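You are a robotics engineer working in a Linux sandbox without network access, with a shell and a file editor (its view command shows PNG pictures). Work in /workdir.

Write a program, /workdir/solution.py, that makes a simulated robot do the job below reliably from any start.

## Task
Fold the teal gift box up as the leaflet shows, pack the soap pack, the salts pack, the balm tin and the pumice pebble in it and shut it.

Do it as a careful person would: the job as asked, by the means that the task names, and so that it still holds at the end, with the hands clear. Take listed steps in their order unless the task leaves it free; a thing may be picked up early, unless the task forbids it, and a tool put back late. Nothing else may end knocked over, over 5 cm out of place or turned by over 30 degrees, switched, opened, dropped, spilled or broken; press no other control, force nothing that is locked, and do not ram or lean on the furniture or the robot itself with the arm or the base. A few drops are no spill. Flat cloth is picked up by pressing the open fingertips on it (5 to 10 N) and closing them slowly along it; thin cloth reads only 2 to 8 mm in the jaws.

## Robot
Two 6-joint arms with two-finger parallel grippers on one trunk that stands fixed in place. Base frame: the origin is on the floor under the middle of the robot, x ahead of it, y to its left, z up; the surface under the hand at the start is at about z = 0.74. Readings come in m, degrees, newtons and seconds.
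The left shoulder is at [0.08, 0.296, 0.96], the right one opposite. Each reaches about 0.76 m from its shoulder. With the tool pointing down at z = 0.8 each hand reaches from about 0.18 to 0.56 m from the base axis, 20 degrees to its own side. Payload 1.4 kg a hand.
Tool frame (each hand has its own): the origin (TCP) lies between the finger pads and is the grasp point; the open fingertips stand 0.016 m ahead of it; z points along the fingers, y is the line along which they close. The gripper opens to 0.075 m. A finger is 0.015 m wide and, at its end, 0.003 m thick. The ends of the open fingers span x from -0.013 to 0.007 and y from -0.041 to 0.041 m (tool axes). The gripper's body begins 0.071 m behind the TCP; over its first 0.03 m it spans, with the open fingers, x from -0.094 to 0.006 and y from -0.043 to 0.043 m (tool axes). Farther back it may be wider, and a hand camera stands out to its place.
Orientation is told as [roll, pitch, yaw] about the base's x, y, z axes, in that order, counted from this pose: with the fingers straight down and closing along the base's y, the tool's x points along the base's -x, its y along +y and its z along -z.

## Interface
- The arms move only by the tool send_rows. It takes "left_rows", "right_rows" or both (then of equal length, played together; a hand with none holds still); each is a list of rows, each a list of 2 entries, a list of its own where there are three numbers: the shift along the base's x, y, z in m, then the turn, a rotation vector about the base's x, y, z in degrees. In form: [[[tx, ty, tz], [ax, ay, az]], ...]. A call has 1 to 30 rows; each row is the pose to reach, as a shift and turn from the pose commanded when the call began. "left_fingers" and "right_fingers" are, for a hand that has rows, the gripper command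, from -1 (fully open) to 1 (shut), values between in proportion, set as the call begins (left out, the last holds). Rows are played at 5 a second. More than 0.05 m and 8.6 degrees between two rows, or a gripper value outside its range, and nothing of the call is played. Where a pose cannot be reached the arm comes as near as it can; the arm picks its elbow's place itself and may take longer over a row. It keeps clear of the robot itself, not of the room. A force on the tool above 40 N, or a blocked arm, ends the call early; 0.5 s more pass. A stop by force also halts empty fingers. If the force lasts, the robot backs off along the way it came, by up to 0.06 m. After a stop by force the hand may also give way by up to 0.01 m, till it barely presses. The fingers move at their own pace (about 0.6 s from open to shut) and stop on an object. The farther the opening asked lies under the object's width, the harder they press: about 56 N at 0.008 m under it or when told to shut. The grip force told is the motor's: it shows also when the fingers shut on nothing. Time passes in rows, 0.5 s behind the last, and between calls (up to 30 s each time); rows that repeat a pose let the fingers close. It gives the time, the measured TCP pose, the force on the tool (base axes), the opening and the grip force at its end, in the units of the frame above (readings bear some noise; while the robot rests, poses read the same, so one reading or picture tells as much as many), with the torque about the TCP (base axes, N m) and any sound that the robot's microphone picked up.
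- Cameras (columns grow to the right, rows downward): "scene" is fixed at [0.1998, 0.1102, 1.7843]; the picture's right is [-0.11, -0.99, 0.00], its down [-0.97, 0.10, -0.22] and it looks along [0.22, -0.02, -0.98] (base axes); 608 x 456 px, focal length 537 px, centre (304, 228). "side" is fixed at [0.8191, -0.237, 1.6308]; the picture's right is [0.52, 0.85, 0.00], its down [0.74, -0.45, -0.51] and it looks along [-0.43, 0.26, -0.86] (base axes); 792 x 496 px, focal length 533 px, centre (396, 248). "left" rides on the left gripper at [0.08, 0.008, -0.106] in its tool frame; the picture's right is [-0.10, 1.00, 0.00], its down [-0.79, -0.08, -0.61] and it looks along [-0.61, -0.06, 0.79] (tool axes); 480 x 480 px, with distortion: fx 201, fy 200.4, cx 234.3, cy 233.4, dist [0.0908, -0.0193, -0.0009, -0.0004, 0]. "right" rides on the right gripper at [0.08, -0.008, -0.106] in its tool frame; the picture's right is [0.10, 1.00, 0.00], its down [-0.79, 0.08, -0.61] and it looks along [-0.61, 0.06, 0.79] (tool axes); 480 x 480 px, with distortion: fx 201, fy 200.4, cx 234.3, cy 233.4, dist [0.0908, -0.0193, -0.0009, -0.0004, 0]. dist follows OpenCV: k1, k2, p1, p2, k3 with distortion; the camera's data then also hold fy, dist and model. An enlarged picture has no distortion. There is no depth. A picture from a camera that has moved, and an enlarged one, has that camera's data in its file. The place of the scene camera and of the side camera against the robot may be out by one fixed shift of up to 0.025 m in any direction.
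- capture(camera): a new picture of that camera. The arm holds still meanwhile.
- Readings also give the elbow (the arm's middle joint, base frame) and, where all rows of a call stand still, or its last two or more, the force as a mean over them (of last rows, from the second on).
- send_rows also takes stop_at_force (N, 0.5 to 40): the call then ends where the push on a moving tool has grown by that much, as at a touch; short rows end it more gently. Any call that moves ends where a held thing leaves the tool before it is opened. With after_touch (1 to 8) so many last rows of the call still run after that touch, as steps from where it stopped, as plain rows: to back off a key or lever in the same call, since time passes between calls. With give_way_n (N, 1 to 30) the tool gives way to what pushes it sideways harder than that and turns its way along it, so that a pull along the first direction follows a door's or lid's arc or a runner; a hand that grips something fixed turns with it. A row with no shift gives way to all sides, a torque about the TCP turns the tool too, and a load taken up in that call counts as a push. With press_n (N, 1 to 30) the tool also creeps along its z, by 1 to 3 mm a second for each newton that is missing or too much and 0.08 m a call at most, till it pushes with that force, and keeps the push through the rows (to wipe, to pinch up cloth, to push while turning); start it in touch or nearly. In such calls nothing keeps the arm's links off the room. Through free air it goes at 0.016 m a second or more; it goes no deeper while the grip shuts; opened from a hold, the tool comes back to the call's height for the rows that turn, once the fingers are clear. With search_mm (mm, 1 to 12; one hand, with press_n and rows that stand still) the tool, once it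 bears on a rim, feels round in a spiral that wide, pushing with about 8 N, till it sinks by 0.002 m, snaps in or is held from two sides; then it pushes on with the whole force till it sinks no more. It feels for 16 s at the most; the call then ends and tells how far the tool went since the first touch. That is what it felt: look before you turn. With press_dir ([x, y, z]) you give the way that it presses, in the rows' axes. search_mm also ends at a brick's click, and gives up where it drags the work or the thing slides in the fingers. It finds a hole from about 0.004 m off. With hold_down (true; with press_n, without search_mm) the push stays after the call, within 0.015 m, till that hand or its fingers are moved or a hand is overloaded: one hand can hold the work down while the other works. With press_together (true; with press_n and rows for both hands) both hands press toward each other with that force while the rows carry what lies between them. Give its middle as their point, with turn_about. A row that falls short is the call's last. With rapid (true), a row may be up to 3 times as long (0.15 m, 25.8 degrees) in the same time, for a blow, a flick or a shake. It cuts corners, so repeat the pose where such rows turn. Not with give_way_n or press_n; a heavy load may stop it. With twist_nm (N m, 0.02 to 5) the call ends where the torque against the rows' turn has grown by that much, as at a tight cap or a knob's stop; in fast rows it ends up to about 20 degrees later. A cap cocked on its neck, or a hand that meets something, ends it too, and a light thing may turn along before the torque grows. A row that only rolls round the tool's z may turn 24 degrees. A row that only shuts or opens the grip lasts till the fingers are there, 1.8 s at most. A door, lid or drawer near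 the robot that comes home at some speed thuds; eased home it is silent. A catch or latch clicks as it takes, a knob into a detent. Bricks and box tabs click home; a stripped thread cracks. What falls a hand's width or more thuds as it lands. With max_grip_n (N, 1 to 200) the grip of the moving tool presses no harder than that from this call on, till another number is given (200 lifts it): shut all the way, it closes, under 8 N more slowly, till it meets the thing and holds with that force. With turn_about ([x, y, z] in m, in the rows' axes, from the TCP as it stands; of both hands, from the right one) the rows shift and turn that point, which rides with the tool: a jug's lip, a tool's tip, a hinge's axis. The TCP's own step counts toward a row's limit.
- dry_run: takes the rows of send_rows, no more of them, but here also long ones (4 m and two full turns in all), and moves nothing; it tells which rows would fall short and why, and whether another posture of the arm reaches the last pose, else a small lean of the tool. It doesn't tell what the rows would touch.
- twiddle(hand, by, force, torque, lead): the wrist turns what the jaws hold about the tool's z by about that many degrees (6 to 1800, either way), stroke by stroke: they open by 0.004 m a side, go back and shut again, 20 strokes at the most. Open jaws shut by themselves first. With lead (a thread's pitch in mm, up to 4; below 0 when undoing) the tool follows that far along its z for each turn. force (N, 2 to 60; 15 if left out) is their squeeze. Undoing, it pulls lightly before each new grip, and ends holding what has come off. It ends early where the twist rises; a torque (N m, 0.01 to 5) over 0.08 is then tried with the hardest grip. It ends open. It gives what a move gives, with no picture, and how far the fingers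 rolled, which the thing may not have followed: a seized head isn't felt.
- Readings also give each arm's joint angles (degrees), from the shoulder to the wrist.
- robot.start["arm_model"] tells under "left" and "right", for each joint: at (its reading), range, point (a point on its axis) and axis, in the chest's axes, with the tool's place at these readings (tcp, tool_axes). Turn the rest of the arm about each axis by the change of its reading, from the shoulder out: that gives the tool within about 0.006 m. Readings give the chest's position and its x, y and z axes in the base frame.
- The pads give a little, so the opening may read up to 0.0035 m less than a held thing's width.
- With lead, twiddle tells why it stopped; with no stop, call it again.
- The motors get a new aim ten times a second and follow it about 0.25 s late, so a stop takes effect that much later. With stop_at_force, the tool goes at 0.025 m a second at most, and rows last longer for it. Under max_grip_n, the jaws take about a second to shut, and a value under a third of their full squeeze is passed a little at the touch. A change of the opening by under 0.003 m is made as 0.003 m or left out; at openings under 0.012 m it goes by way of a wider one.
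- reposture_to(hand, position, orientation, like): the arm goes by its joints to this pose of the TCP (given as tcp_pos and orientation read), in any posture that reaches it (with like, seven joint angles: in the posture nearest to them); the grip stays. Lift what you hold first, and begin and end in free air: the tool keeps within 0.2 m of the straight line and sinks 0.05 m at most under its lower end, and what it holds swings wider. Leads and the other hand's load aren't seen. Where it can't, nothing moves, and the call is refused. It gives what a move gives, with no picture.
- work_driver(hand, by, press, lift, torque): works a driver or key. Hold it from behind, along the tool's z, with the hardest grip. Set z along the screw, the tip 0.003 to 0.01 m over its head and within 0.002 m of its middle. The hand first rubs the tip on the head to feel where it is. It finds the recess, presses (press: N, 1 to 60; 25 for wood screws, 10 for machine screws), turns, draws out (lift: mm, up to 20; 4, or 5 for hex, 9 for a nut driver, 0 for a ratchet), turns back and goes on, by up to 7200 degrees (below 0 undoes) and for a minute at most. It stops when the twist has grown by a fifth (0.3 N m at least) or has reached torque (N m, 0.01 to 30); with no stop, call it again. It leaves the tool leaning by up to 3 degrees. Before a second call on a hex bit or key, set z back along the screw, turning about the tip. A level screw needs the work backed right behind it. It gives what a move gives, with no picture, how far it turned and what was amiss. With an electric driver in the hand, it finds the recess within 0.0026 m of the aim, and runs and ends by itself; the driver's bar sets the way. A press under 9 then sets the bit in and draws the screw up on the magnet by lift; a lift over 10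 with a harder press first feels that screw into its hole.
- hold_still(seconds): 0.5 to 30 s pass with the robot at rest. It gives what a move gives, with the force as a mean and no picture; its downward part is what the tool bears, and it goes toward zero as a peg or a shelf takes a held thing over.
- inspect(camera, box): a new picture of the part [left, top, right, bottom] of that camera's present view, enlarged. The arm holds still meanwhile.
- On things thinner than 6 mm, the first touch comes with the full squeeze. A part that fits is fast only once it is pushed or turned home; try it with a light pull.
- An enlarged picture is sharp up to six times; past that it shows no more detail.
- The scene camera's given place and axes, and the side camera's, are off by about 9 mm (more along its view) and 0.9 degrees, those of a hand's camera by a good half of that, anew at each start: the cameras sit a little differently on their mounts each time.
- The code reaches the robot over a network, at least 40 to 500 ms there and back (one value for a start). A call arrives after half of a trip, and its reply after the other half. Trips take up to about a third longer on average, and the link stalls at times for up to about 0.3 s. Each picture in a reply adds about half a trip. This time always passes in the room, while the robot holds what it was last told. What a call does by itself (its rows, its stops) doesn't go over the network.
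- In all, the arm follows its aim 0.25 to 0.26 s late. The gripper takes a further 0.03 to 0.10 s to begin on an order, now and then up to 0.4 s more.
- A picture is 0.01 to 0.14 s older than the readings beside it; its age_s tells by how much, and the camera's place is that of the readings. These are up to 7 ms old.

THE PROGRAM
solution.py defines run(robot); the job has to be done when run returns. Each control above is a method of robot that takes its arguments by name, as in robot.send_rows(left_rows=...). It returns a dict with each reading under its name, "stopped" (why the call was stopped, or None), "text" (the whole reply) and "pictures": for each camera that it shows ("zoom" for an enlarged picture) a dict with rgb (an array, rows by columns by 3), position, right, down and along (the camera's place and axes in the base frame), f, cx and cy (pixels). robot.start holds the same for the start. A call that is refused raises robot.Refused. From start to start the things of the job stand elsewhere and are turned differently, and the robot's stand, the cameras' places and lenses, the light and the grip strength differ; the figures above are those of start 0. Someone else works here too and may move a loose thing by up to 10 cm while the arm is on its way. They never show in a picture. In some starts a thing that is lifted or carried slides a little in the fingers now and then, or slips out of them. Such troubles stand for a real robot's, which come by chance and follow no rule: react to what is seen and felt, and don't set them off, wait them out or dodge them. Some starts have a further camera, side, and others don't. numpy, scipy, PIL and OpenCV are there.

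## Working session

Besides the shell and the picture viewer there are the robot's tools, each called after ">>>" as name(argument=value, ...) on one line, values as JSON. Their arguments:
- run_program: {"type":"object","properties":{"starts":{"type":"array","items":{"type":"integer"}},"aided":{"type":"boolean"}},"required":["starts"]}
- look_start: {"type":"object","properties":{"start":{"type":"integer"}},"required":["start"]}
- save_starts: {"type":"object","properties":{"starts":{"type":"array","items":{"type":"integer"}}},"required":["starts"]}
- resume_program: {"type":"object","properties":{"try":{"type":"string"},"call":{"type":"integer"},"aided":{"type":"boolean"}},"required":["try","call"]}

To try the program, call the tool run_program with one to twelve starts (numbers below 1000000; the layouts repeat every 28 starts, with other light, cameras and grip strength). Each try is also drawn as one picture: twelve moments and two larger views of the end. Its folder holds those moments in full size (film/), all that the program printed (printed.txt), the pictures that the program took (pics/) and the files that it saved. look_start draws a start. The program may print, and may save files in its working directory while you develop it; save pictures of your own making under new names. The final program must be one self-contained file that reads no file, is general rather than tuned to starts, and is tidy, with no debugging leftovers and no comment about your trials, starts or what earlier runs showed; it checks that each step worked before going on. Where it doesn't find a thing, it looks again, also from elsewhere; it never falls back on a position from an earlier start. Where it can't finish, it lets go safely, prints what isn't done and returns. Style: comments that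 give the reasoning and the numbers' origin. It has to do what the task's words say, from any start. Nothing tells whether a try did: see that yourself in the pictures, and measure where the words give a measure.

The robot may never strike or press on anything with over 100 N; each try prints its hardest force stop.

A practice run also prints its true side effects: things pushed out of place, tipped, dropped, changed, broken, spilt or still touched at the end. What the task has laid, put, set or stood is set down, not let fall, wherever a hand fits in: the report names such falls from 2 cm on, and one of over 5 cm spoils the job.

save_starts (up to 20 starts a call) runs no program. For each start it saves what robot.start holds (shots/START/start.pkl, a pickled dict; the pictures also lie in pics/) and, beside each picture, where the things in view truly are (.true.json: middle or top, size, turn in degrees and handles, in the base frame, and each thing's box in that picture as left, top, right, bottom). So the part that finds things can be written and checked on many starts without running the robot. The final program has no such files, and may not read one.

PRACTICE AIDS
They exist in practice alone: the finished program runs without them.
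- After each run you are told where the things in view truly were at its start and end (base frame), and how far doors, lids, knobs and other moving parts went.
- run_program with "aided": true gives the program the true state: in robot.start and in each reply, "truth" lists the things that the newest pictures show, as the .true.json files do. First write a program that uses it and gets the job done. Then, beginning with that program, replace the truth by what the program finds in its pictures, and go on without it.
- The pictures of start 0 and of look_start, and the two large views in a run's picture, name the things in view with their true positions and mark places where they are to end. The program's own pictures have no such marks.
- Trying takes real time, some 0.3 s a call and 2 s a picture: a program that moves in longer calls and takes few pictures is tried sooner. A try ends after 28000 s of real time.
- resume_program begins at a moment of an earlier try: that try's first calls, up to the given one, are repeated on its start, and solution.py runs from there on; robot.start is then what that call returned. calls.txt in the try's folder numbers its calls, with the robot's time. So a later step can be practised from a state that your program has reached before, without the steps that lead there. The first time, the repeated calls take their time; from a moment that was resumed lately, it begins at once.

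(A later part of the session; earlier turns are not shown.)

```bash
cd /workdir; cat src/p2.py
```

```text
# --------------------------------------------------------------------------------------------- the blank

class Panel:
    """A stiff piece of the blank: its outline when flat, and the crease by which it hangs on its parent."""

    def __init__(self, parent, crease, out, outline):
        self.parent = parent
        self.crease, self.out = vec(*crease, CARD / 2), vec(*out, 0)
        self.axis = cross(self.out, EZ)  # folding up turns about this
        corners = np.array([vec(*corner, CARD / 2) for corner in outline])
        if cross(corners, np.roll(corners, -1, 0))[:, 2].sum() < 0:
            corners = corners[::-1]
        sides = np.roll(corners, -1, 0) - corners
        self.corners, self.normals = corners, unit(cross(sides, EZ))
        self.length = ((corners - self.crease) @ self.out).max()
        # Points every 7 mm along the outline, with the way out of the panel at each.
        counts = (norm(sides) / 7).astype(int) + 1
        self.ring = np.vstack([a + d * (np.arange(n)[:, None] / n) for a, d, n in zip(corners, sides, counts)])
        self.edge = (self.ring + np.roll(self.ring, -1, 0)) / 2
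        self.edge_out = np.repeat(self.normals, counts, 0)

    def covers(self, points, margin=0.0):
        return (points @ self.normals.T - (self.corners * self.normals).sum(1)).max(-1) < margin


def make_panels():
    """The blank's pattern, measured in enlarged pictures. Parents come before their children."""
    def strip(y0, x0, y1, x1):
        return [(-x0, y0), (x0, y0), (x1, y1), (-x1, y1)]

    panels = {"floor": Panel(None, (0, 0), (0, 1), strip(-91.5, 101.5, 91.5, 101.5))}
    for name, parent, y0, x0, y1, x1 in (("front wall", "floor", 91.5, 103.5, 139.5, 103.5),
                                         ("wall top", "front wall", 139.5, 99, 146.5, 99),
                                         ("inner wall", "wall top", 146.5, 99, 191, 96),
                                         ("back wall", "floor", -91.5, 102, -139.5, 102),
                                         ("lid", "back wall", -139.5, 97, -312.6, 97),
                                         ("lid flap", "lid", -312.6, 91.3, -352.4, 79.6)):
        panels[name] = Panel(parent, (0, y0), (0, np.sign(y0)), strip(y0, x0, y1, x1))
    for end, s in (("far", 1), ("near", -1)):
        for name, parent, crease, out, outline in (
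                ("side", "floor", (101.5, 0), (s, 0), [(101.5, -88.2), (149.5, -88.2), (149.5, 88.2), (101.5, 88.2)]),
                ("front ear", end + " side", (126, 88.2), (0, 1),
                 [(105, 88.2), (148, 88.2), (148, 128), (137.5, 146.8), (105, 146.8)]),
                ("back ear", end + " side", (126, -88.2), (0, -1),
                 [(105, -88.2), (148, -88.2), (148, -124), (137.5, -142.7), (105, -142.7)]),
                ("wing", "lid", (97, -240), (s, 0),
                 [(97, -145.5), (108, -149), (124, -167), (136.3, -190), (136.3, -291), (97, -305.5)])):
            panels[f"{end} {name}"] = Panel(parent, (s * crease[0], crease[1]), out, [(s * x, y) for x, y in outline])
    for name, panel in panels.items():
        # Only cut edges show well: leave out the creases, and the stretches where the tabs stand out.
        keep = np.ones(len(panel.edge), bool)
        for other_name, other in panels.items():
            if other.parent == name or panel.parent == other_name:
                keep &= ~other.covers(panel.edge + panel.edge_out)
        keep &= (panel.edge[:, 1] < 190) | (np.abs(np.abs(panel.edge[:, 0]) - 56) > 19)
        panel.edge, panel.edge_out = panel.edge[keep], panel.edge_out[keep]
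    return panels


PANELS = make_panels()
CREASES = list(PANELS)[1:]


def lineage(name):
    """The creases that move a panel."""
    return [] if name == "floor" else [name] + lineage(PANELS[name].parent)


class Box:
    """The box's place (x, y, yaw) and crease angles, as a view on a vector of numbers."""

    SIZE = 3 + len(CREASES)

    def __init__(self, numbers):
        self.numbers = numbers

    def __getitem__(self, crease):
        return self.numbers[3 + CREASES.index(crease)]

    def __setitem__(self, crease, angle):
        self.numbers[3 + CREASES.index(crease)] = angle

    @property
    def origin(self):
        return vec(*self.numbers[:2], TABLE)

    @property
    def axes(self):
        return turn(EZ * self.numbers[2])

    def to_base(self, points):
        return points @ self.axes.T + self.origin

    def from_base(self, points):
        return (points - self.origin) @ self.axes

    def pose(self, p, axes, force=np.zeros(3), at=None, torque=np.zeros(3), pace=0.7):
        """A waypoint given in the box frame; the force acts at the point `at`, else between the fingertips."""
        torque = torque if at is None else torque + cross(at - p, force) / 1000
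        return Pose(self.to_base(p), self.axes @ axes, np.r_[self.axes @ force, self.axes @ torque], pace)

    def copy(self, shape=(), place=None):
        """This box with some creases at other angles, or at another place."""
        box = Box(np.r_[self.numbers[:3] if place is None else place, self.numbers[3:]])
        for name in shape:
            box[name] = shape[name]
        return box

    def pressed(self, place=None):
        """This box as it is under a hand that works on the lid: with the lid down on the table."""
        return self.copy({"back wall": 0, "lid": 0}, place)

    def on(self, name, p, axes):
        """A pose that rides on a panel, given in the flat pattern."""
        fold, shift = self.frames()[name]
        return Pose(fold @ p + shift, fold @ axes)

    def frames(self):
        """For each panel, the turn and shift that take its flat pattern into the base frame."""
        frames = {"floor": (self.axes, self.origin)}
        for name in CREASES:
            panel = PANELS[name]
            axes, shift = frames[panel.parent]
            fold = turn(panel.axis * self[name])
            frames[name] = axes @ fold, shift + axes @ (panel.crease - fold @ panel.crease)
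        return frames

    def outlines(self, names=PANELS):
        frames = self.frames()
        return np.vstack([PANELS[name].ring[::2] @ frames[name][0].T + frames[name][1] for name in names])

    def balls(self, names=PANELS):
        """The outlines of some panels where they stand above the table."""
        points = self.outlines(names)
        points = np.vstack([points[points[:, 2] > TABLE + 8], [0, 0, 0]])  # never empty
        return np.column_stack([points, np.full(len(points), CARD)])

    def edges(self, eye, names=PANELS):
        """Points where a face that is seen from the eye ends in a cut edge: places, directions, ways out, panels."""
        frames = self.frames()
        parts = []
        for name in names:
            panel, (axes, shift) = PANELS[name], frames[name]
            points, out = panel.edge @ axes.T + shift, panel.edge_out @ axes.T
            points = points + np.sign((eye - points) @ axes[:, 2:]) * axes[:, 2] * CARD / 2
            parts.append((points, cross(out, axes[:, 2]), out, np.full(len(points), name, object)))
        points, along, out, owner = map(np.concatenate, zip(*parts))
        seen = np.ones(len(points), bool)
        for name, (axes, shift) in frames.items():
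            a, b = (points - shift) @ axes, (eye - shift) @ axes
            part = (CARD / 2 - a[:, 2]) / (b[2] - a[:, 2] + 1e-9)
            hidden = (part > 0) & (part < 1) & PANELS[name].covers(a + (b - a) * part[:, None], 1.0)
            seen &= ~hidden | (owner == name)
        return points[seen], along[seen], out[seen], owner[seen]


# ------------------------------------------------------------------------------------------------- sight

def sample(image, pixels):
    flat = pixels.reshape(-1, pixels.shape[-2], 2).astype(np.float32)
    values = cv2.remap(image, flat, None, cv2.INTER_LINEAR, borderMode=cv2.BORDER_REPLICATE)
    return values.reshape(pixels.shape[:-1] + image.shape[2:])


class View:
    """A picture with its camera's lens and pose."""

    def __init__(self, camera, picture):
        self.camera = camera
        self.rgb = picture["rgb"].astype(np.float32)
        self.focal = vec(picture["f"], picture.get("fy") or picture["f"])
        self.centre = vec(picture["cx"], picture["cy"]) - 0.5
        self.dist = np.zeros(5) if picture.get("dist") is None else picture["dist"]
        self.eye = self.told_eye = vec(*picture["position"]) * 1000
        self.axes = self.told_axes = turn(turn_of(np.column_stack([picture[k] for k in ("right", "down", "along")])))
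        red, green, blue = np.moveaxis(self.rgb, -1, 0)
        self.teal = cv2.GaussianBlur((green + blue) / 2 - red, (0, 0), 0.7)
        # Whatever the shade: +1 on the card, -1 on the wooden table, about 0 on black, grey and white.
        self.vote = np.clip(self.teal / (self.rgb.mean(-1) + 25) * 4, -1, 1)
        self.free = np.ones(self.teal.shape, np.uint8)  # pixels that no arm hides

    def project(self, points):
        local = (points - self.eye) @ self.axes
        xy = local[..., :2] / np.maximum(local[..., 2:], 1.0)
        x, y = xy[..., :1], xy[..., 1:]
        k1, k2, p1, p2 = self.dist[:4]
        r2 = np.minimum(x * x + y * y, 3.5)  # the lens model holds only a little beyond the picture's corners
        skew = np.clip(2 * (p1 * y + p2 * x), -0.1, 0.1)
        return (xy * (1 + k1 * r2 + k2 * r2 * r2 + skew) + r2 * vec(p2, p1)) * self.focal + self.centre

    def hide(self, balls):
        """Mark what lies behind some balls, with a margin for the roughness of that model."""
        self.free[:] = 1
        rays = unit(balls[:, :3] - self.eye)
        u = unit(cross(rays, self.axes[:, 1]))
        angles = np.arange(0, 360, 30)[:, None, None]
        rings = balls[:, :3] + (balls[:, 3:] * 1.2 + 3) * (u * cos(angles) + cross(rays, u) * sin(angles))
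        ahead = ((rings - self.eye) @ self.axes[:, 2]).min(0) > 5
        for ring in np.moveaxis(self.project(rings[:, ahead]), 1, 0):
            cv2.fillConvexPoly(self.free, ring.astype(np.int32), 0)

    def shows(self, pixels):
        inside = ((pixels > 5) & (pixels < vec(*self.free.shape[::-1]) - 6)).all(-1)
        return inside & (sample(self.free, pixels) > 0)

    def silhouette(self, box):
        mask = np.zeros(self.free.shape, np.uint8)
        for name, (axes, shift) in box.frames().items():
            pixels = self.project(PANELS[name].ring @ axes.T + shift)
            cv2.fillPoly(mask, [np.clip(pixels * 8, -1e5, 1e5).astype(np.int32)], 1, shift=3)
        return mask

    def edges(self, box, names=PANELS):
        """The cut edges in this picture: points, panels, pixels and the unit step across the edge."""
        points, along, out, owner = box.edges(self.eye, names)
        pixels = self.project(points)
        across = unit((self.project(points + along) - pixels)[:, ::-1] * [1, -1])
        across *= np.sign(((self.project(points + out) - pixels) * across).sum(1))[:, None]
        shown = self.shows(pixels) if len(points) else np.zeros(0, bool)
        return points[shown], owner[shown], pixels[shown], across[shown]

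    def drops(self, pixels, across, reach, wide=False):
        """How far along each step the teal ends, and how clearly (0 to 1). Wide: it must not begin again."""
        steps = np.arange(-reach - 4, reach + 4.1, 0.5)
        line = pixels[:, None] + across[:, None] * steps[:, None]
        teal, vote = sample(self.teal, line), sample(self.vote, line)
        fall = teal[:, 5:-9] - teal[:, 9:-5]
        before, here, after = fall[:, :-2], fall[:, 1:-1], fall[:, 2:]
        good = (here >= before) & (here > after) & (vote[:, 3:-13] > 0.6) & self.shows(line)[:, 8:-8]
        if wide:
            good &= vote[:, 16:] < 0.4
        clear = np.where(good, here / np.maximum(teal[:, 3:-13], 25), 0)
        rows = np.arange(len(pixels))
        best = rows, (np.minimum(clear, 0.6) * (1 - 0.5 * np.abs(steps[8:-8]) / reach)).argmax(1)
        peak = 0.25 * (before - after)[best] / np.minimum((before - 2 * here + after)[best], -1e-6)
        return steps[8:-8][best[1]] + np.clip(peak, -0.5, 0.5), np.clip(clear[best] / 0.5, 0, 1)


class Sight:
    """Keeps one estimate of the box, of the arms' joint offsets and of the cameras' errors (a Kalman filter).

    The blank lies on a table of known height and its pattern is known, so each picture of it also calibrates
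    the camera that took it, and with a hand camera the place of the fingertips against the card.
    """

    # After the box's numbers: for each camera its arm's six joint offsets, if it has one, its shift and its turn.
    PARTS = {"left": slice(17, 29), "right": slice(29, 41), "scene": slice(41, 47)}
    APEX = vec(5.0, 39.8, 0.0)  # the fingertip's corner that stands out in the hand camera's picture

    def __init__(self, robot, arms):
        self.robot, self.arms = robot, {arm.name: arm for arm in arms}
        self.state = np.zeros(47)
        self.box = Box(self.state[:Box.SIZE])
        for arm in arms:
            arm.offset, arm.shift, _ = np.split(self.state[self.PARTS[arm.name]], [6, 9])
        hand = [1.0, 1.5, 1.5, 2.5, 2.5, 2.5, 4, 4, 4, 0.4, 0.4, 0.4]
        self.postures = {arm.name: arm.joints for arm in arms}  # at each arm's last picture
        self.cov = np.diag(vec(50, 50, 20, *[0.1] * len(CREASES), *hand, *hand, 12, 12, 15, 0.6, 0.6, 0.6) ** 2)
        self.bent = set()  # creases that have been worked on, and may creep or sag
        self.mounts = {}
        for arm in arms:
            view, pose = View(arm.name, robot.start["pictures"][arm.name]), arm.pose
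            self.mounts[arm.name] = (view.eye - pose.p) @ pose.R, pose.R.T @ view.axes
        self.told_mounts = dict(self.mounts)
        self.scene = View("scene", robot.start["pictures"]["scene"])

    def take(self, camera, around=None):
        """A new picture; of the scene camera, enlarged to the given points if there are any."""
        if around is None:
            view = View(camera, self.robot.capture(camera=camera)["pictures"][camera])
        else:
            self.place(self.scene)
            pixels, size = self.scene.project(around), self.scene.free.shape[::-1]
            corners = np.r_[np.clip(pixels.min(0) - 20, 0, vec(*size) - 40), np.clip(pixels.max(0) + 20, 40, size)]
            view = View(camera, self.robot.inspect(camera=camera, box=corners.astype(int).tolist())["pictures"]["zoom"])
        if camera in self.arms:  # the arm may have settled further since its last readings
            arm, (eye, axes) = self.arms[camera], self.told_mounts[camera]
            arm.joints = arm.solve(Pose(view.eye - view.axes @ axes.T @ eye + arm.shift, view.axes @ axes.T))
        self.place(view)
        view.hide(np.vstack([arm.present_balls() for arm in self.arms.values()]))
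        return view

    def place(self, view):
        """Put a view's camera where the estimate has it. Gives the (axis, point) of each number that turns it."""
        error = self.state[self.PARTS[view.camera]]
        shifts = [(axis, None) for axis in np.eye(3)]
        if view.camera == "scene":
            view.eye, view.axes = view.told_eye + error[:3], turn(error[3:]) @ view.told_axes
            return shifts + [(axis, view.eye) for axis in np.eye(3)]
        arm, (eye, axes) = self.arms[view.camera], self.mounts[view.camera]
        pose, joint_axes, joint_points = arm.chain(arm.joints + arm.offset)
        tool = pose.R @ turn(error[9:])
        view.eye, view.axes = pose.p + tool @ eye, tool @ axes
        return list(zip(joint_axes, joint_points)) + shifts + [(axis, pose.p) for axis in pose.R.T]

    def find_mount(self, view):
        """Find a hand camera's place on its hand from the two open fingertips, dark against table or card."""
        view.eye, view.axes = told, axes = self.told_mounts[view.camera]
        green = cv2.GaussianBlur(view.rgb[..., 1], (0, 0), 0.8)
        apexes = np.array([self.APEX, self.APEX * [1, -1, 1]])
        pixels = view.project(apexes)
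        down = unit((pixels[0] - pixels[1])[::-1] * [-1, 1])
        # The tip's outline in pixels from its apex, outward and downward, traced in the pictures.
        outline = np.array([(-5.0, 12), (-4.5, 8.5), (-3.7, 5), (-2.5, 1.8), (-1, 0.2), (1, 0.2), (2.7, 2), (4.7, 5),
                            (7, 8.5), (9.5, 12)])
        normals = unit(np.gradient(outline, axis=0)[:, ::-1] * [1, -1])
        shifts = np.stack(np.meshgrid(*[np.arange(-28, 28.1, 0.33)] * 2), -1).reshape(-1, 1, 2)
        found = []
        for pixel, opposite in (pixels, pixels[::-1]):
            frame = np.array([unit(pixel - opposite), down])
            outside, inside = (sample(green, pixel + shifts + (outline + side * normals) @ frame) for side in (1, -1))
            contrast = np.sqrt(np.maximum(outside - inside, 0)).mean(1) ** 2
            if contrast.max() < 20:
                return False
            found.append(pixel + shifts[contrast.argmax(), 0])

        def miss(eye):
            view.eye = eye
            return np.r_[(view.project(apexes) - found).ravel(), (eye - told) * 0.02]

        fit = least_squares(miss, told)
        if np.abs(fit.fun[:4]).max() > 2.5:
            return False
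        self.mounts[view.camera] = fit.x, axes
        return True

    def loosen(self, shift, creases=(), by=0.0):
        """Allow for the box having slid by about so many mm, and for some creases having turned."""
        spread = np.zeros(len(self.state))
        spread[:3] = shift, shift, shift / 3
        for name in creases:
            spread[3 + CREASES.index(name)] = by
        self.cov += np.diag(spread ** 2)

    def fix(self, creases):
        """These creases are locked at a right angle from now on."""
        for name in creases:
            i = 3 + CREASES.index(name)
            self.cov[i], self.cov[:, i], self.cov[i, i], self.state[i] = 0, 0, 0.1, 90
            self.bent.discard(name)

    def slopes(self, view, points, owner, pixels, across):
        """How many pixels each edge point moves across its edge for one unit of each number of the estimate."""
        pull = np.stack([((view.project(points + step) - pixels) * across).sum(1) for step in np.eye(3)], 1)

        def slope(axis, point):
            return pull @ axis if point is None else np.radians((pull * cross(axis, points - point)).sum(1))

        slopes = np.zeros((len(points), len(self.state)))
        slopes[:, :3] = np.column_stack([slope(EX, None), slope(EY, None), slope(EZ, self.box.origin)])
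        frames = self.box.frames()
        for i, name in enumerate(CREASES):
            panel, (axes, shift) = PANELS[name], frames[name]
            carried = np.isin(owner, [other for other in PANELS if name in lineage(other)])
            slopes[:, 3 + i] = carried * slope(axes @ panel.axis, axes @ panel.crease + shift)
        slopes[:, self.PARTS[view.camera]] = -np.column_stack([slope(*screw) for screw in self.place(view)])
        return slopes, norm(pull)

    def measure(self, view, reach, names):
        """For the model's edge points in a picture: miss in pixels, clearness, slopes and pixels per mm."""
        self.place(view)
        points, owner, pixels, across = view.edges(self.box, names)
        wide = reach > 6  # from far off, only the outer silhouette can be told from its neighbours
        if wide and len(points):
            outer = sample(view.silhouette(self.box), pixels + 6 * across) == 0
            points, owner, pixels, across = points[outer], owner[outer], pixels[outer], across[outer]
        if len(points) < 8:
            return np.zeros(0), np.zeros(0), np.zeros((0, len(self.state))), np.zeros(0)
        return *view.drops(pixels, across, reach, wide), *self.slopes(view, points, owner, pixels, across)

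    def fit(self, views, prior, reaches, names=PANELS):
        """Draw the model's edges onto the pictures'. Gives the new covariance and the part of them that match."""
        known = np.linalg.inv(self.cov)
        for reach in reaches:
            miss, clear, slopes, scale = map(np.concatenate, zip(*[self.measure(view, reach, names) for view in views]))
            # Neighbouring points err alike, so each counts as no better than 1 pixel and 1 mm.
            weight = (clear > 0.3) * clear / (1 + scale ** 2 + (reach / 6) ** 2)
            step = np.zeros(len(self.state))
            for tolerance in (reach, reach / 2, reach / 4, reach / 4):
                trust = weight / (1 + ((miss - slopes @ step) / tolerance) ** 2) ** 2
                cov = np.linalg.inv(known + slopes.T @ (slopes * trust[:, None]))
                step = cov @ (slopes.T @ (trust * miss) + known @ (prior - self.state))
            self.state += step
        for view in views:
            self.place(view)
        return cov, ((clear > 0.3) & (np.abs(miss - slopes @ step) < 1 + scale)).sum() / (len(miss) + 10)

    def agreement(self, view, box, names):
        """How well some panels lie on the picture's cut edges, and the whole silhouette on its teal."""
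        points, _, pixels, across = view.edges(box, names)
        score = 0.0
        if len(points):
            miss, clear = view.drops(pixels, across, 3)
            score = (clear * (1 - (miss / 4) ** 2) - 0.35).sum()
        pixels_per_mm = view.focal[0] / norm(view.eye - box.to_base(PANELS[names[0]].crease))
        mask = view.silhouette(box) & view.free
        return score + cv2.mean(view.vote - 0.3, mask)[0] * cv2.countNonZero(mask) / (80 * pixels_per_mm ** 2)

    def update(self, views, slid=0.3, moved=()):
        """Take in pictures of one moment. `moved` holds, for each part that was worked on, the shapes to try.

        False, and nothing changed, if the model doesn't fit.
        """
        saved = self.state.copy(), self.cov.copy()
        worked = [name for shapes in moved for name in shapes[0]]
        self.bent.update(worked, [name for name in CREASES if "ear" in name and PANELS[name].parent in worked])
        self.loosen(slid, self.bent, 2)
        self.loosen(0, worked, 8)
        for view in views:
            if view.camera in self.arms:  # an arm's errors change with its posture
                joints, errors = self.arms[view.camera].joints, np.arange(9) + self.PARTS[view.camera].start
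                change = 0.2 + min(np.abs(joints - self.postures[view.camera]).max() / 40, 1)
                self.cov[errors, errors] += change * vec(*[0.25] * 6, 1.5, 1.5, 1.5) ** 2
                self.postures[view.camera] = joints
        prior = self.state.copy()
        still = [name for name in PANELS if not set(lineage(name)) & set(worked)]
        self.fit(views, prior, (40, 28, 18, 10, 5), still)
        for shapes in moved:
            names = [name for name in PANELS if set(lineage(name)) & set(shapes[0])]

            def score(shape):
                for name, angle in shape.items():
                    self.box[name] = Box(prior)[name] = angle
                return sum(self.agreement(view, self.box, names) for view in views)

            score(max(shapes, key=score))
        self.cov, matched = self.fit(views, prior, (5, 4, 3))
        self.matched = matched  #D
        if matched < 0.45:
            self.state[:], self.cov = saved
            for view in views:
                self.place(view)
        return matched >= 0.45

    def search(self, view, yaws):
        """Find the box anywhere in a whole scene picture, by sliding its silhouette over the teal."""
        votes = cv2.copyMakeBorder((view.vote - 0.3) * view.free, *[100] * 4, cv2.BORDER_CONSTANT)
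        for trials in (yaws, np.arange(-6, 7, 2)):
            results = []
            for yaw in self.state[2] + trials:
                box = Box(np.r_[self.state[:2], yaw, self.state[3:Box.SIZE]])
                mask = view.silhouette(box)
                u, v, width, height = cv2.boundingRect(mask)
                match = cv2.matchTemplate(votes, mask[v:v + height, u:u + width].astype(np.float32), cv2.TM_CCORR)
                _, score, _, corner = cv2.minMaxLoc(match)
                results.append((score, yaw, *(view.project(box.origin) + corner - (u + 100, v + 100))))
            _, yaw, *pixel = max(results)
            place = least_squares(lambda xy: view.project(vec(*xy, TABLE)) - pixel, self.state[:2]).x
            self.state[:3] = *place, (yaw + 180) % 360 - 180

    def table_edge(self, view):
        """The x of the table's near edge, which runs along y: where wood begins. None if it doesn't show."""
        xs, ys = np.arange(150.0, 380), np.arange(-450.0, 450, 4)
        pixels = view.project(np.stack(np.broadcast_arrays(xs, ys[:, None], TABLE), -1))
        bare = view.shows(pixels) & (sample(cv2.dilate(view.silhouette(self.box), np.ones((9, 9))), pixels) == 0)
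        wood = -sample(view.teal, pixels)
        bare = bare[:, 6:] & bare[:, :-6]
        rise = ((wood[:, 6:] - wood[:, :-6]) * bare).sum(0) / (bare.sum(0) + 10)
        return xs[3 + rise.argmax()] if rise.max() > 6 else None



# The things to pack: length and width as they lie.
THINGS = {"soap pack": (75, 50), "pumice pebble": (74, 44), "salts pack": (70, 46), "balm tin": (52, 52)}
THING_HEIGHT = 22.0
Sighting = namedtuple("Sighting", "misfit place yaw")


def find_things(view, middle, reach, step, boxed=False):
    """The things that show within (x, y) reach of a point: patches of their size that are neither wood nor card.

    The picture is first redrawn on a grid with this step, at the height of the things' tops.
    """
    def distance(mask):
        return cv2.distanceTransform(mask.astype(np.uint8), cv2.DIST_L2, 5).clip(0, 1e3) * step

    level = TABLE + CARD * boxed
    xs, ys = (np.arange(c - r, c + r, step) for c, r in zip(middle, reach))
    pixels = view.project(np.stack(np.broadcast_arrays(xs, ys[:, None], level + THING_HEIGHT - 2), -1))
    shown, vote = view.shows(pixels), sample(view.vote, pixels)
    rgb = cv2.GaussianBlur(sample(view.rgb, pixels), (0, 0), 1.5 / step)
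    # Colours are taken against those of the wood nearby, which cancels the camera's cast.
    usual = np.median(view.rgb[view.vote <= max(-0.35, np.percentile(view.vote, 3))], 0)
    wood = np.where((shown & (vote < -0.3))[..., None], rgb, usual)
    wood = cv2.medianBlur(wood.astype(np.uint8), int(130 / step) | 1) + 10.0
    red, green, blue = np.moveaxis(np.log((rgb + 10) / wood), -1, 0)
    strength = np.clip(np.log(wood[..., 0] / wood[..., 2]), 0.2, 0.4)
    red, blue = (red - green) / strength, (blue - green) / strength
    card = distance(distance(vote > 0.8) < 3) < 6
    strange = (blue + np.abs(red) > 0.36) & ~card | ~shown  # shadows are less blue than wood, and don't count
    core = 15.0  # patches are thinned by this much, which parts those that touch
    count, labels = cv2.connectedComponents((distance(strange) > core).astype(np.uint8))
    found = {}
    for label in range(1, count):
        away = distance(labels != label) - core
        patch, around = (away < 4) & strange, (away > 8) & (away < 18)
        points = np.argwhere(patch)[:, ::-1] * step + (xs[0], ys[0])
        axes = np.linalg.eigh(np.cov(points.T))[1][:, ::-1]
        size = np.ptp(points @ axes, axis=0) + step
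        if size[0] < 64:  # glare can take the tin's red away, so it is told by its size
            name = "balm tin"
        elif ((red + blue > 0.65) & (blue > red))[patch].mean() > 0.2:
            name = "salts pack"
        else:  # the soap is evenly lighter than the wood, the pebble speckled
            name = "soap pack" if np.percentile(green[patch], 35) > 0.02 else "pumice pebble"
        excess = size - THINGS[name]  # a thing's sides add to its patch
        clear = shown[patch].mean() > 0.97 and (card if boxed else ~strange & (vote < -0.2))[around].mean() > 0.45
        sighting = Sighting(np.abs(excess - 3).max(), vec(*points.mean(0), level), atan2(axes[1, 0], axes[0, 0]))
        if clear and -11 < excess.min() and excess.max() < 26 and sighting.misfit <= found.get(name, sighting).misfit:
            found[name] = sighting
    return found
```

```bash
cd /workdir; sed -n 1,560p src/p3.py
```

```text
# ----------------------------------------------------------------------------------------------- the job

# Where the things go in the box, clear of the lid's wings and flap and with room for the fingers between the rows.
SPOTS = {"soap pack": (43, 33), "pumice pebble": (-43, 33), "salts pack": (41, -36), "balm tin": (-43, -36)}
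GENTLE = 12.0  # a squeeze that carries ten times a thing's weight and spares the cartons


def shapes(name, angles):
    return [{name: angle} for angle in angles]


def raised(pose, by, pace=0.7):
    return Pose(pose.p + EZ * by, pose.R, pace=pace)


def pressing(pose, newtons):
    return pose._replace(load=vec(0, 0, -newtons, 0, 0, 0))


def landing(pose):
    """Waypoints down to a pose that presses. The tips touch first and take the load next, for joints that are
    wound up in the air would swing them aside."""
    return raised(pose, 12, 0.35), raised(pose, -6, 0.13), pressing(pose, -0.6 * pose.load[2]), pose


def eased(way):
    """Rows along a way of joint angles that slow down towards its end, so that the arm doesn't swing past it."""
    left = np.r_[0, np.cumsum(np.abs(np.diff(way[::-1], axis=0)).max(1))]  # degrees that remain, from the end back
    rows = sorted({*left[left > 14], *(each for each in (0, 0.3, 0.8, 1.7, 3.2, 5.7, 9.5, 14) if each < left[-1] + 1e-6)})
    return np.column_stack([np.interp(rows[::-1], left, joint) for joint in np.transpose(way[::-1])])


class Flap:
    """One hand's poses at a flap, in the plane across its crease.

    The jaws straddle the flap: the inner fingertip is on the box's side of the crease, the outer pad at the free
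    edge. `rock` leans the hand towards the box; `lean` tilts it along the crease, which only helps the reach.
    """

    INSIDE = 20.0  # where the inner tip comes down; closing draws it about 8 mm towards the crease
    STEEP = 24.0  # from this angle on, the closing jaws turn a flap upright

    def __init__(self, box, name, arm, along, facing, lean):
        self.box, self.name, self.arm, self.lean = box, name, arm, lean * facing
        panel = PANELS[name]
        self.out = panel.out
        self.crease = panel.crease + panel.axis * along
        self.length = panel.length
        self.wide = panel.length + self.INSIDE + 7  # the opening with which the jaws come down
        self.facing, self.sense = panel.axis * facing, facing
        self.tilt, self.twist = 0.0, 0.0
        self.dip, self.last = 0.0, 40.0  # how far the hand may rock either way
        self.steep = self.STEEP
        self.level = -4.7  # the rock at which both fingertips bear, one on the card and one on the table

    @property
    def angle(self):
        return self.box[self.name]

    def ray(self, angle):
        return self.out * cos(angle) + EZ * sin(angle)

    def vary(self, tilt):
        """Lean a little more or less, and turn the pad so that its lower corner meets the edge first."""
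        self.tilt = tilt * self.sense
        self.twist = np.clip((self.lean * self.sense + tilt) / 6, -1, 1)

    def axes(self, rock):
        x = self.facing - self.ray(rock) * sin(self.twist)
        return turn(self.ray(rock) * (self.lean + self.tilt)) @ tool_axes(self.ray(rock - 90), x)

    def straddle(self, rock, width, press=0.0, inside=0.0, above=0.0, pace=0.7, pull=0.0):
        """The inner tip `inside` the crease, pressing, and pulling towards the box."""
        tip = self.crease - self.out * inside + EZ * (above + CARD / 2)
        jaw, corner = self.ray(rock) * width, self.ray(rock + 90) * 5 * abs(sin(self.lean))
        return self.box.pose(tip + jaw / 2 + corner, self.axes(rock), -EZ * press - self.out * pull, tip, pace=pace)

    def inner_tip(self):
        pose = self.arm.pose
        across = pose.R[:, 1] @ self.box.axes
        return self.box.from_base(pose.p) - across * np.sign(across @ self.out) * self.arm.width / 2

    def by_faces(self, angle, press=0.0, torque=0.0, pace=0.7, box=None):
        """The flap at this angle, with its outer 22 mm between the pads."""
        box = (box or self.box.pressed()).copy({self.name: angle})
        pose = box.on(self.name, self.crease + self.out * (self.length - 22), self.axes(-90))
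        return pose._replace(load=np.r_[-EZ * press, box.axes @ cross(self.out, EZ) * torque], pace=pace)


class Front:
    """The hands' poses for rolling the front. Places are in the box frame, and pushes go along its y."""

    BRACE = 27.0  # the right hand's opening as a brace, which brings its upper tip 18 mm above the floor

    def __init__(self, box):
        self.box = box
        self.flap = Flap(box, "inner wall", None, -30, -1, 0)
        self.leaning = Flap(box, "inner wall", None, -30, -1, 29)  # lets the left wrist rock outward

    def lifted(self, angle, push=0.0):
        """The left hand holds the inner wall by its faces, with the front wall at this angle."""
        pose = self.flap.by_faces(90 - 0.35 * angle, box=self.box.copy({"front wall": angle}), pace=0.4)
        return pose._replace(load=np.r_[self.box.axes @ self.flap.ray(angle + 90) * push, 0, 0, 0])

    def thumb(self, y, z, width, rock=0.0, push=0.0, press=0.0):
        """The left hand straddles the front; the place is that of its outer tip."""
        tip = vec(-55, y, z)
        middle = tip - self.flap.ray(rock) * width / 2
        return self.box.pose(middle, self.leaning.axes(rock), vec(0, -push, -press), tip, pace=0.4)

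    def brace(self, x, y, z, width=BRACE, push=0.0, press=0.0):
        """The right hand, leaning away from the left one; the place is that of its lower tip."""
        axes = turn(EX * 42) @ tool_axes(vec(-0.07 if width else 0.15, 0, -1), heading(205))
        tip = vec(x, y, z)
        return self.box.pose(tip + axes[:, 1] * width / 2, axes, vec(0, push, -press), tip, pace=0.3)

    def ridge(self, y, z, press=0.0):
        """The left hand's closed fingertips, straight down: only along the fingers can a hand press hard."""
        return self.box.pose(vec(-55, y, z), tool_axes(-EZ, -EY), -EZ * press)


class Lid:
    """The hands' poses for shutting the lid. The right hand pushes it with closed fingers."""

    def __init__(self, box):
        self.box = box

    def axes(self, rock, lean=0.0):
        return self.box.axes @ turn(EX * rock) @ turn(EY * -lean) @ tool_axes(-EZ, -EX)

    def point(self, wall, lid, along):
        """On the lid's outside, so far from its crease."""
        return self.box.copy({"back wall": wall, "lid": lid}).on("lid", vec(0, -139.5 - along, -1), DOWN).p

    def ramp(self, wall, reach=25.0):
        """The lid's end lies on the back of the leaning fingers, so far from their tips."""
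        axes = self.axes(np.interp(wall, (20, 90), (55, 42)))
        return Pose(self.point(wall, 0, 174) + axes @ vec(0, -8, reach), axes, pace=0.45)

    def touch(self, wall, lid, along, press=0.0):
        """The fingertips on the lid; they stand more upright as it comes down."""
        return pressing(Pose(self.point(wall, lid, along), self.axes(42 - lid / 5), pace=0.25), press)

    def wall(self, above):
        """The left hand holds the front wall."""
        return self.box.pose(vec(0, 88, 30 + above), tool_axes(-EZ, -EX), pace=0.3)

    def horn(self, rock, press=0.0, back=0.0):
        """The left hand's closed fingers lie over the front wall like a shoehorn, or so far back from there."""
        axes = self.axes(-rock, 12)
        return pressing(Pose(self.box.to_base(vec(0, 77, 49)) - axes[:, 2] * back, axes, pace=0.3), press)


class Job:
    HOME = vec(405, 50, -6)  # the box's x, y and yaw at which the arms reach all its parts best

    def __init__(self, robot):
        self.motion = Motion(robot)
        self.left, self.right = self.arms = self.motion.arms
        self.sight = Sight(robot, self.arms)
        self.box = self.sight.box
        self.edge, self.back = None, None  # x of the table's near edge, and of the end of the free space
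        self.things = {}  # the last sighting of each thing that is still on the table

    # ------------------------------------------------------------------------------------ getting about

    def go(self, arm, *poses, **options):
        other = self.motion.other(arm)
        if other.pin and not other.load.any():  # a stop takes the pressure off both arms
            self.motion.move({other: [other.pin]})
        return self.motion.move({arm: poses}, **options)

    def sink(self, arm, *poses, **options):
        """Come down slowly to the last pose, in free air, and learn the arm's error for the rest of the way."""
        self.go(arm, *poses[:-1], poses[-1]._replace(pace=0.22), wait=1, **options)
        arm.trim(0.9)

    def clamp(self, arm, pose):
        """Shut the jaws in a pose, and tell whether they hold one card. On one that yields, they take their time."""
        for squeeze in (50, 200, 45, 200):
            if self.go(arm, pose, width=0, squeeze=squeeze, wait=3) and arm.squeeze > 33:
                break
            where(arm, "weak %d" % squeeze)  #D
        return 1 < arm.width < 4

    def dwell(self):
        """A crease that is held folded for a while keeps 58 % of its angle, instead of 52 %."""
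        self.motion.robot.hold_still(seconds=18)

    def rest_pose(self, arm):
        return Pose(vec(270, 480 * arm.side, 940), turn(EZ * 40 * arm.side) @ DOWN)

    def route(self, arm, goal, width):
        """Joint angles that lead up, across and down to a pose, by the lowest way that is clear."""
        start = arm.goal
        others, card = self.motion.other(arm).present_balls(), self.box.balls()
        rest = arm.solve(self.rest_pose(arm))

        def column(pose, height):
            """Straight up from a pose, drawing in towards the shoulder where the arm is too short for that."""
            qs = []
            for z in np.linspace(pose.p[2], max(pose.p[2], height), 2 + int(max(height - pose.p[2], 0) / 40)):
                q = arm.solve(Pose(vec(*pose.p[:2], z), pose.R))
                qs.append(np.clip(q, arm.LOW + arm.offset, arm.HIGH + arm.offset))
            return qs if pose.p[2] < height else qs[:1]

        def across(a, b):
            rows = self.motion.rows_between(arm.chain(a)[0], arm.chain(b)[0])
            return list(np.linspace(a, b, 2 + int(max(rows / 0.8, np.abs(b - a).max() / 7))))[1:]

        best = None
        for detour, height in itertools.product((False, True), (75, 120, 180, 260)):
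            up, down = column(start, TABLE + height), column(goal, TABLE + height)[::-1]
            middle = across(up[-1], rest) + across(rest, down[0]) if detour else across(up[-1], down[0])
            room = 99
            for q in middle[:-1]:
                balls = arm.balls(q, width)
                room = min(room, arm.clearance(q, width, others) + 8, gap(balls, card),
                           (balls[:, 2] - balls[:, 3]).min() - TABLE - THING_HEIGHT)
            if best is None or room > best[0] + 3:
                best = room, up[1:] + middle + down[1:]
            if room > 15:
                break
        note("route %s %.0f" % (arm.name, best[0]), best[0] < 10)  #D
        return best[1]

    def travel(self, arm, goal, width=OPEN):
        for _ in range(3):
            qs = eased([arm.aim + arm.offset, *self.route(arm, raised(goal, 9), max(width or 0, arm.width)), arm.solve(goal)])
            if self.motion.play({arm: [(q, np.zeros(6)) for q in qs]}, width, wait=1):
                return
        raise GiveUp(f"the {arm.name} arm does not get to where it is needed")

    def release(self, arm):
        """Stop pressing and let go of the card, in that order: a hand that opened under load would hit the table."""
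        arm.pin = None
        if arm.load.any():
            self.go(arm, raised(arm.goal, 0), raised(arm.goal, 3, 0.1))
        if 1 < arm.width < 14:
            self.go(arm, raised(arm.pose, 0), width=40, wait=2)

    def park(self, *arms):
        for arm in arms:
            if norm(arm.goal.p - self.rest_pose(arm).p) > 40:
                self.release(arm)
                self.travel(arm, self.rest_pose(arm), None)

    def stand_clear(self):
        for arm in self.arms:
            self.release(arm)
        self.park(*sorted(self.arms, key=lambda arm: -arm.pose.p[2]))

    def obstacles(self, box, but=()):
        """The things on the table and the raised panels, but for those that hang on some creases, as balls."""
        balls = [box.balls([name for name in PANELS if not set(lineage(name)) & set(but)])]
        for name in set(self.things) - set(but):
            thing = self.things[name]
            grid = np.array(list(itertools.product((-1, 0, 1), (-1, 1), (0,)))) * (vec(*THINGS[name], 0) / 2 - 10)
            balls.append(np.column_stack([grid @ turn(EZ * thing.yaw).T + thing.place + EZ * 9, np.full(6, 13)]))
        return np.vstack(balls)

    def room(self, arm, pose, width, obstacles, others=None):
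        """What is to spare in a pose: joint travel, and room to the robot, the table and the obstacles."""
        spare = arm.comfort([pose], width, others)
        if spare < 0:
            return spare
        hand, wrist = hand_balls(pose, width), arm.balls(arm.solve(pose), width)[11:16]
        return min(spare, (hand[:, 2] - hand[:, 3])[HAND_ABOVE_TIPS].min() - TABLE - 5, gap(hand, obstacles) - 2,
                   (wrist[:, 2] - wrist[:, 3]).min() - TABLE - 10, gap(wrist, obstacles))

    # ------------------------------------------------------------------------------------------ looking

    def look(self, arm, slid=0.3, moved=()):
        """Look at the box with a hand's camera and the scene camera. If it isn't as expected, look again with
        the arms out of the way, and give False: the hands are then no longer where they were."""
        views = [self.sight.take("scene", self.box.outlines())] + ([self.sight.take(arm.name)] if arm else [])
        good = self.sight.update(views, slid, moved)
        keep(views, self)  #D
        if not good:
            note("LOST %.2f" % self.sight.matched)  #D
            self.stand_clear()
            self.sight.search(self.sight.take("scene"), np.arange(-60, 61, 6))
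            others = [shapes(name, range(0, 125, 5)) for name in CREASES if name in self.sight.bent]
            views = [self.sight.take("scene", self.box.outlines())]
            if not self.sight.update(views, 30, [*moved, *others]):
                keep(views, self)  #D
                raise GiveUp("the box is not seen in the shape it should have")
        return good

    def approach(self, arm, aim, width=OPEN):
        """Bring a hand to the pose that `aim` works out from the box's place, and measure that place from there."""
        for _ in range(3):
            before = self.box.origin
            self.travel(arm, aim(), width)
            if self.look(arm, 2) and norm(self.box.origin - before) < 12:
                arm.trim()
                return
        raise GiveUp("the box is not seen from the hand")

    def survey(self):
        """Find the things on the table in enlarged pictures of its two halves."""
        self.stand_clear()
        self.things = {}
        for side in (1, -1):
            middle, reach = vec(480, side * 350), vec(290, 330)
            corners = [vec(*middle + reach * signs, TABLE) for signs in itertools.product((-1, 1), repeat=2)]
            for name, thing in find_things(self.sight.take("scene", np.array(corners)), middle, reach, 2).items():
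                if thing.misfit <= self.things.get(name, thing).misfit:
                    self.things[name] = thing

    def find_blank(self):
        self.stand_clear()
        self.box.numbers[:2] = 450, 0
        for _ in range(3):
            scene = self.sight.take("scene")
            self.sight.search(scene, np.arange(-180, 180, 6))
            if self.sight.update([scene], 30):
                break
        else:
            raise GiveUp("the flat blank is not in view")
        for x, y, z, yaw in ((400, 240, 940, 0), (330, 170, 930, -75), (400, 290, 880, -95)):
            self.motion.move({arm: [Pose(vec(x, y * arm.side, z), turn(EZ * yaw * arm.side) @ DOWN, pace=0.9)]
                              for arm in self.arms}, width=OPEN)
            for arm in self.arms:
                view = self.sight.take(arm.name)
                self.sight.find_mount(view)
                self.sight.update([view])
        self.sight.place(scene)
        self.edge = self.sight.table_edge(scene) or 150.0
        self.back = self.box.origin[0] + 215  # the leaflet stands behind the blank, just clear of its corners
        note("edge %s B%s" % (self.edge, berr()))  #D

    # ----------------------------------------------------------------------------------- moving the box

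    def way_to(self, place):
        return [self.box.pressed(each) for each in np.linspace(self.box.numbers[:3], place, 4)]

    def berth(self, box):
        """How far the card keeps from the things on the table."""
        hull = cv2.convexHull(box.outlines()[:, :2].astype(np.float32))
        return min((-cv2.pointPolygonTest(hull, thing.place[:2].tolist(), True) - THINGS[name][0] / 2
                    for name, thing in self.things.items() if thing.place[2] == TABLE), default=99)

    def places(self):
        """Places to work at, the best first: near home, and reached without shoving a thing."""
        def cost(place):
            way = self.way_to(place)[1:]
            shove, over = -min(0, *map(self.berth, way)), max(way[-1].outlines()[:, 0].max() - self.back, 0)
            return norm((place - self.HOME) * (1, 0.4, 1.5)) + 2 * shove + 50 * over

        grid = itertools.product(range(378, 495, 14), range(-20, 160, 35), (-20, -13, -6, 0, 7, 14))
        return sorted((place for place in grid if place[0] > self.edge + 65), key=cost)

    def suit(self, plan, good, what):
        """Get a plan whose merit is good, carrying the box to where there is one. `plan` gives (merit, plan)."""
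        def merit(place, to_beat):
            worth = good
            for error in ((0, 0, 0), (4, 5, -1.3), (-4, -5, 1.3), (4, 0, 1.3), (-4, 0, -1.3)):  # it won't end just there
                if worth > to_beat:
                    worth = min(worth, plan(self.box.copy(place=vec(*place) + error))[0])
            return worth

        tried = []
        for short in (0, 4, 7, 10, 10):
            worth, best = plan(self.box)
            if worth >= good - short:
                return best
            merits = {}
            for place in self.places():
                if place not in tried and good not in merits.values():
                    merits[place] = merit(place, max(merits.values(), default=-np.inf))
            tried.append(max(merits, key=merits.get))
            self.carry(vec(*tried[-1]))
        raise GiveUp(f"no arm can work at the {what}")

    def carry(self, place):
        """Slide the box by a flap of its lid: unlike the others, these hinder nothing if they are creased early."""
        flaps = (self.plan_flap(name, self.box, self.way_to(place))[1] for name in ("lid flap", "far wing", "near wing"))
        flap = next(filter(None, flaps), None)
        if flap is None:
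            raise GiveUp("the box is out of reach")
        self.park(self.motion.other(flap.arm))
        self.seize(flap)
        aim, rest = self.box.numbers[:3].copy(), max(flap.angle, 50)
        for _ in range(3):
            miss = place - self.box.numbers[:3]
            if (np.abs(miss) < (3, 10, 1.3)).all():
                break
            self.go(flap.arm, *[flap.by_faces(90, pace=0.35, box=self.box.pressed(aim + miss * part))
                                for part in (0.25, 0.5, 0.75, 1)], wait=1)
            aim += miss  # the soft arm trails under the box's friction
            self.box.numbers[:3] = place
            there = self.look(None, 10, [shapes(flap.name, [88])])
            note("carried %s to %s B%s" % (self.box.numbers[:3], np.round(place), berr()))  #D
            if not there:
                return
        self.let_go(flap, rest + np.arange(-15, 16, 3))

    # -------------------------------------------------------------------------------------------- flaps

    def stances(self, name, box, leans):
        """The hand may lean well towards its camera; the other way, the fingers' sloping edges would meet the card."""
        spots = {"side": (0, -50, 50), "wing": (-20, 20), "wall": (0, -22, 22), "flap": (0, -40, 40)}[name[-4:]]
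        choices = itertools.product(self.arms, spots, (1, -1), leans)
        return [Flap(box, name, *choice) for choice in choices]

    def inland(self, flap, outside=0.0):
        """How far a flap's crease, or a point outside it, lies from the table's near edge."""
        return flap.box.to_base(flap.crease + flap.out * outside)[0] - self.edge

    def plan_flap(self, name, box, way=(), failed=None):
        """The arm and stance that can rock farthest at a flap, leaning along the crease no more than needed.

        The hand must also be able to hold the flap with the box at each place along a way. After a stance has
        failed, one that faces the other way is preferred.
        """
        obstacles = self.obstacles(box.pressed(), [name])
        plans = []
        for flap in self.stances(name, box, (0, 6, -6, 12, -12)):  # a pad that leans more catches the edge by a corner only
            arm = flap.arm

            def free(rock):
                width = flap.wide if rock < 0 else flap.length
                extreme = flap.by_faces(90 + rock) if rock > 0 else flap.straddle(rock, width, 0, 12, 10)
                return min(self.room(arm, flap.straddle(rock, width, 20, flap.INSIDE * (rock < 0)), width, obstacles),
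                           arm.comfort([extreme])) > 2

            # To pry, the outer fingertip has to come down either on the table or, with the edge, well beyond it.
            inland, flat = self.inland(flap, flap.length), flap.angle < 33
            if flat and -9 < inland < 16 or self.inland(flap) < (8 if flat or not way else -60):
                continue
            room = min(self.room(arm, flap.straddle(0, flap.wide, 0, flap.INSIDE, above), flap.wide,
                                 obstacles) for above in (0, 35))
            if room < 2 or not free(-3):
                continue
            if way and arm.comfort([raised(flap.by_faces(90, box=each), up) for each in way for up in (0, 45)]) < 3:
                continue
            flap.last = max(itertools.takewhile(free, (20, 30, 40, 45, 50, 55, 60)), default=0)
            if inland < 0:  # the outer finger can dip below the table's top
                flap.dip = min(itertools.takewhile(free, (-10, -15, -20)), default=0)
            extras = flap.last - flap.dip - 1.4 * abs(flap.lean) + min(room, 15)
            stretch = max(55 - arm.solve(flap.straddle(0, flap.wide))[2], 0)  # a straight arm doesn't land truly
            plans.append((min(flap.last, 40) + 0.3 * extras - stretch, flap))
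        return max(plans, key=lambda plan: plan[0] - 7 * bool(failed and plan[1].sense == failed.sense), default=(0, None))

    def plan_fold(self, name, box, most):
        """The stance in which a hand that holds a flap by its faces can turn it farthest."""
        plans, obstacles = [], self.obstacles(box.pressed(), [name])
        for flap in self.stances(name, box, (0, 12, -12, 24, 36)):
            def free(rock):
                return self.room(flap.arm, flap.by_faces(90 + rock, rock / 5), CARD, obstacles) > 1

            if self.inland(flap) > 0 and all(self.room(flap.arm, flap.straddle(0, OPEN, 0, 20, up), OPEN, obstacles) > 1
                                             for up in (0, 55)):
                flap.last = max(itertools.takewhile(free, np.linspace(0, most - 90, 13)[[0, 4, 7, 9, 10, 11, 12]]), default=0)
                plans.append((90 + flap.last - 0.05 * abs(flap.lean), flap))
        return max(plans, key=lambda plan: plan[0], default=(0, None))

    def bite(self, flap, press):
        """Pin the card beside a flap's crease with the inner tip, and close the outer pad on the flap's edge.

        A flat edge is only caught with the outer tip on the table. So the hand lands a little on that tip, and
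        slowly rocks off it under a light squeeze, which draws it up to the edge just before it lifts.
        Gives the rock at which the hand then stands and the height at which it reads, or None if it has no hold.
        """
        arm = flap.arm
        first = flap.dip or min(flap.level + flap.angle / 2, -1.5)
        span = flap.length * cos(flap.angle - first)
        width = OPEN if flap.angle < 4 else flap.wide  # a longer lever for a crease that is still stiff
        inside = flap.INSIDE + width - flap.wide
        if not self.go(arm, *landing(flap.straddle(first, width, press, inside)), width=width):
            return None
        landed = flap.inner_tip()
        sunk = np.clip(landed[2] - CARD, -8, 4)
        rocks = np.full(6, first) if flap.dip or flap.angle > 17 else np.linspace(first, first + 4, 12)
        if not self.go(arm, *[flap.straddle(rock, span + inside, press, inside) for rock in rocks], width=span + 2, squeeze=5):
            return None
        slid = (flap.inner_tip() - landed) @ flap.out
        tip(flap, "pinch %.1f slid %.0f" % (first, slid))  #D
        if not flap.dip and flap.angle < 4:  # a tip that stays put while the jaws close bears all the weight
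            flap.level += np.interp(slid, (1, 4, 12, 18), (-1, 0, 0, 1))
        return (rocks[-1], sunk) if arm.width > span + 3 else None

    def stroke(self, flap, press):
        """Bend a flap up from the table: the hand rocks about its inner tip and takes the edge along by friction.

        The squeeze is the most that the inner tip's friction holds: if that tip slides, the edge is shaken off.
        Gives the angles at which the flap may now rest, by what the jaws felt.
        """
        arm, hold = flap.arm, self.bite(flap, press)
        low, high = flap.angle - 12, flap.angle + 9
        if hold:
            first, sunk = hold
            span = flap.length * cos(flap.angle - first)
            # Past 15 degrees the crease has given and the inner tip slides into it. Only an edge that lies well up
            # the pad stays on through that, so a flap that is still flat gets a short stroke first.
            short = flap.angle - flap.dip < 4 and flap.name != "inner wall"  # which has two creases to bend
            swing = 21 if short else min(min(flap.last, 52) - first, 80 - flap.angle)
            lever, pull = min(arm.width - span, 28 if short else 18), 2.5 * (flap.angle < 4)
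            self.go(arm, *[flap.straddle(first + rock, span + inside, press, inside, sunk, pull=pull * stuck)
                           for rock in [0, 0, 0, *np.linspace(0, swing, 1 + int(swing / (1.7 if short else 4)))]
                           for stuck in [np.interp(rock, (20, 32), (1, 0))]
                           for inside in [3 + (lever - 3) * stuck]], width=span - 12, squeeze=0.6 * press)
            tip(flap, "rock")  #D
            high = max(high + 3, 0.75 * swing * (arm.width > span - 9))
        if arm.load.any():  # unload before opening, or the hand would drop onto the table
            self.go(arm, pressing(arm.goal, 3))
        self.go(arm, raised(arm.goal, 0), width=flap.wide, wait=1)
        self.go(arm, raised(arm.goal, 20))
        return np.arange(max(low, 0), high + 1, 3)

    def hover(self, flap):
        self.approach(flap.arm, lambda: flap.straddle(0, flap.wide, 0, 12, max(35, flap.length * sin(flap.angle) + 12)))

    def pry(self, flap):
        """Stroke a flap till it stands steeply enough for the jaws, which would only jam a flatter one.

        Under load the hand truly leans by a few degrees that no reading tells, and a pad that leans loses the
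        thin edge. So each stroke that gains nothing is followed by one at another lean.
        """
        note("flap %s %s c%s f%s lean %d %d..%d" % (flap.name, flap.arm.name, flap.crease[:2], flap.facing[:2], flap.lean, flap.dip, flap.last))  #D
        self.hover(flap)
        tilts, place, highest = [0, 3.5, -3, 0, 6, 1.5], self.box.to_base(flap.crease), flap.angle
        while tilts and flap.angle < flap.steep and norm(self.box.to_base(flap.crease) - place) < 45:
            flap.vary(tilts[0])
            # A crease that has been bent well past its limit is soft, and one at the table's edge is held better.
            angles = self.stroke(flap, 16 if flap.angle > 17 or flap.dip else 22)
            if not self.look(flap.arm, 5, [shapes(flap.name, angles)]):
                self.hover(flap)
            if flap.angle < highest + 2:
                del tilts[0]
            highest = max(highest, flap.angle)
        flap.vary(0)
        return flap.angle >= flap.steep

    def start_flap(self, name):
        flap = None
        for _ in range(5):
            if self.box[name] >= Flap.STEEP:
                return
            flap = self.suit(lambda box: self.plan_flap(name, box, failed=flap), 44 if flap else 51, name)
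            self.park(self.motion.other(flap.arm))
            self.pry(flap)
        if self.box[name] < Flap.STEEP:
            raise GiveUp(f"the {name} does not come up from the table")

    def seize(self, flap):
        """Get a flap upright between the pads. They close loosely at first, so that they can still slide up it."""
        arm = flap.arm
        for _ in range(5):
            if not self.pry(flap):
                continue
            inside = (OPEN - flap.length * cos(flap.angle)) / 2
            low = flap.straddle(0, OPEN, inside=inside, above=2, pace=0.2)
            self.sink(arm, raised(low, flap.length + 8), raised(low, 14), width=OPEN)
            self.go(arm, low)
            self.go(arm, flap.straddle(0, 14, inside=2, above=5, pace=0.15), width=14, wait=3)
            tip(flap, "up")  #D
            if self.clamp(arm, flap.by_faces(90, pace=0.2)):
```

```bash
cd /workdir; ls runs/089_start34 runs/089_start34/pics; cat runs/089_start34/printed.txt | head -20
```

```text
runs/089_start34:
calls.txt
film
film.png
out.txt
pics
printed.txt
solution.py
track.txt

runs/089_start34/pics:
000_left.json
000_left.png
000_right.json
000_right.png
000_scene.json
000_scene.png
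000_side.json
000_side.png
004_scene.json
004_scene.png
005_scene.json
005_scene.png
006_scene.json
006_scene.png
```

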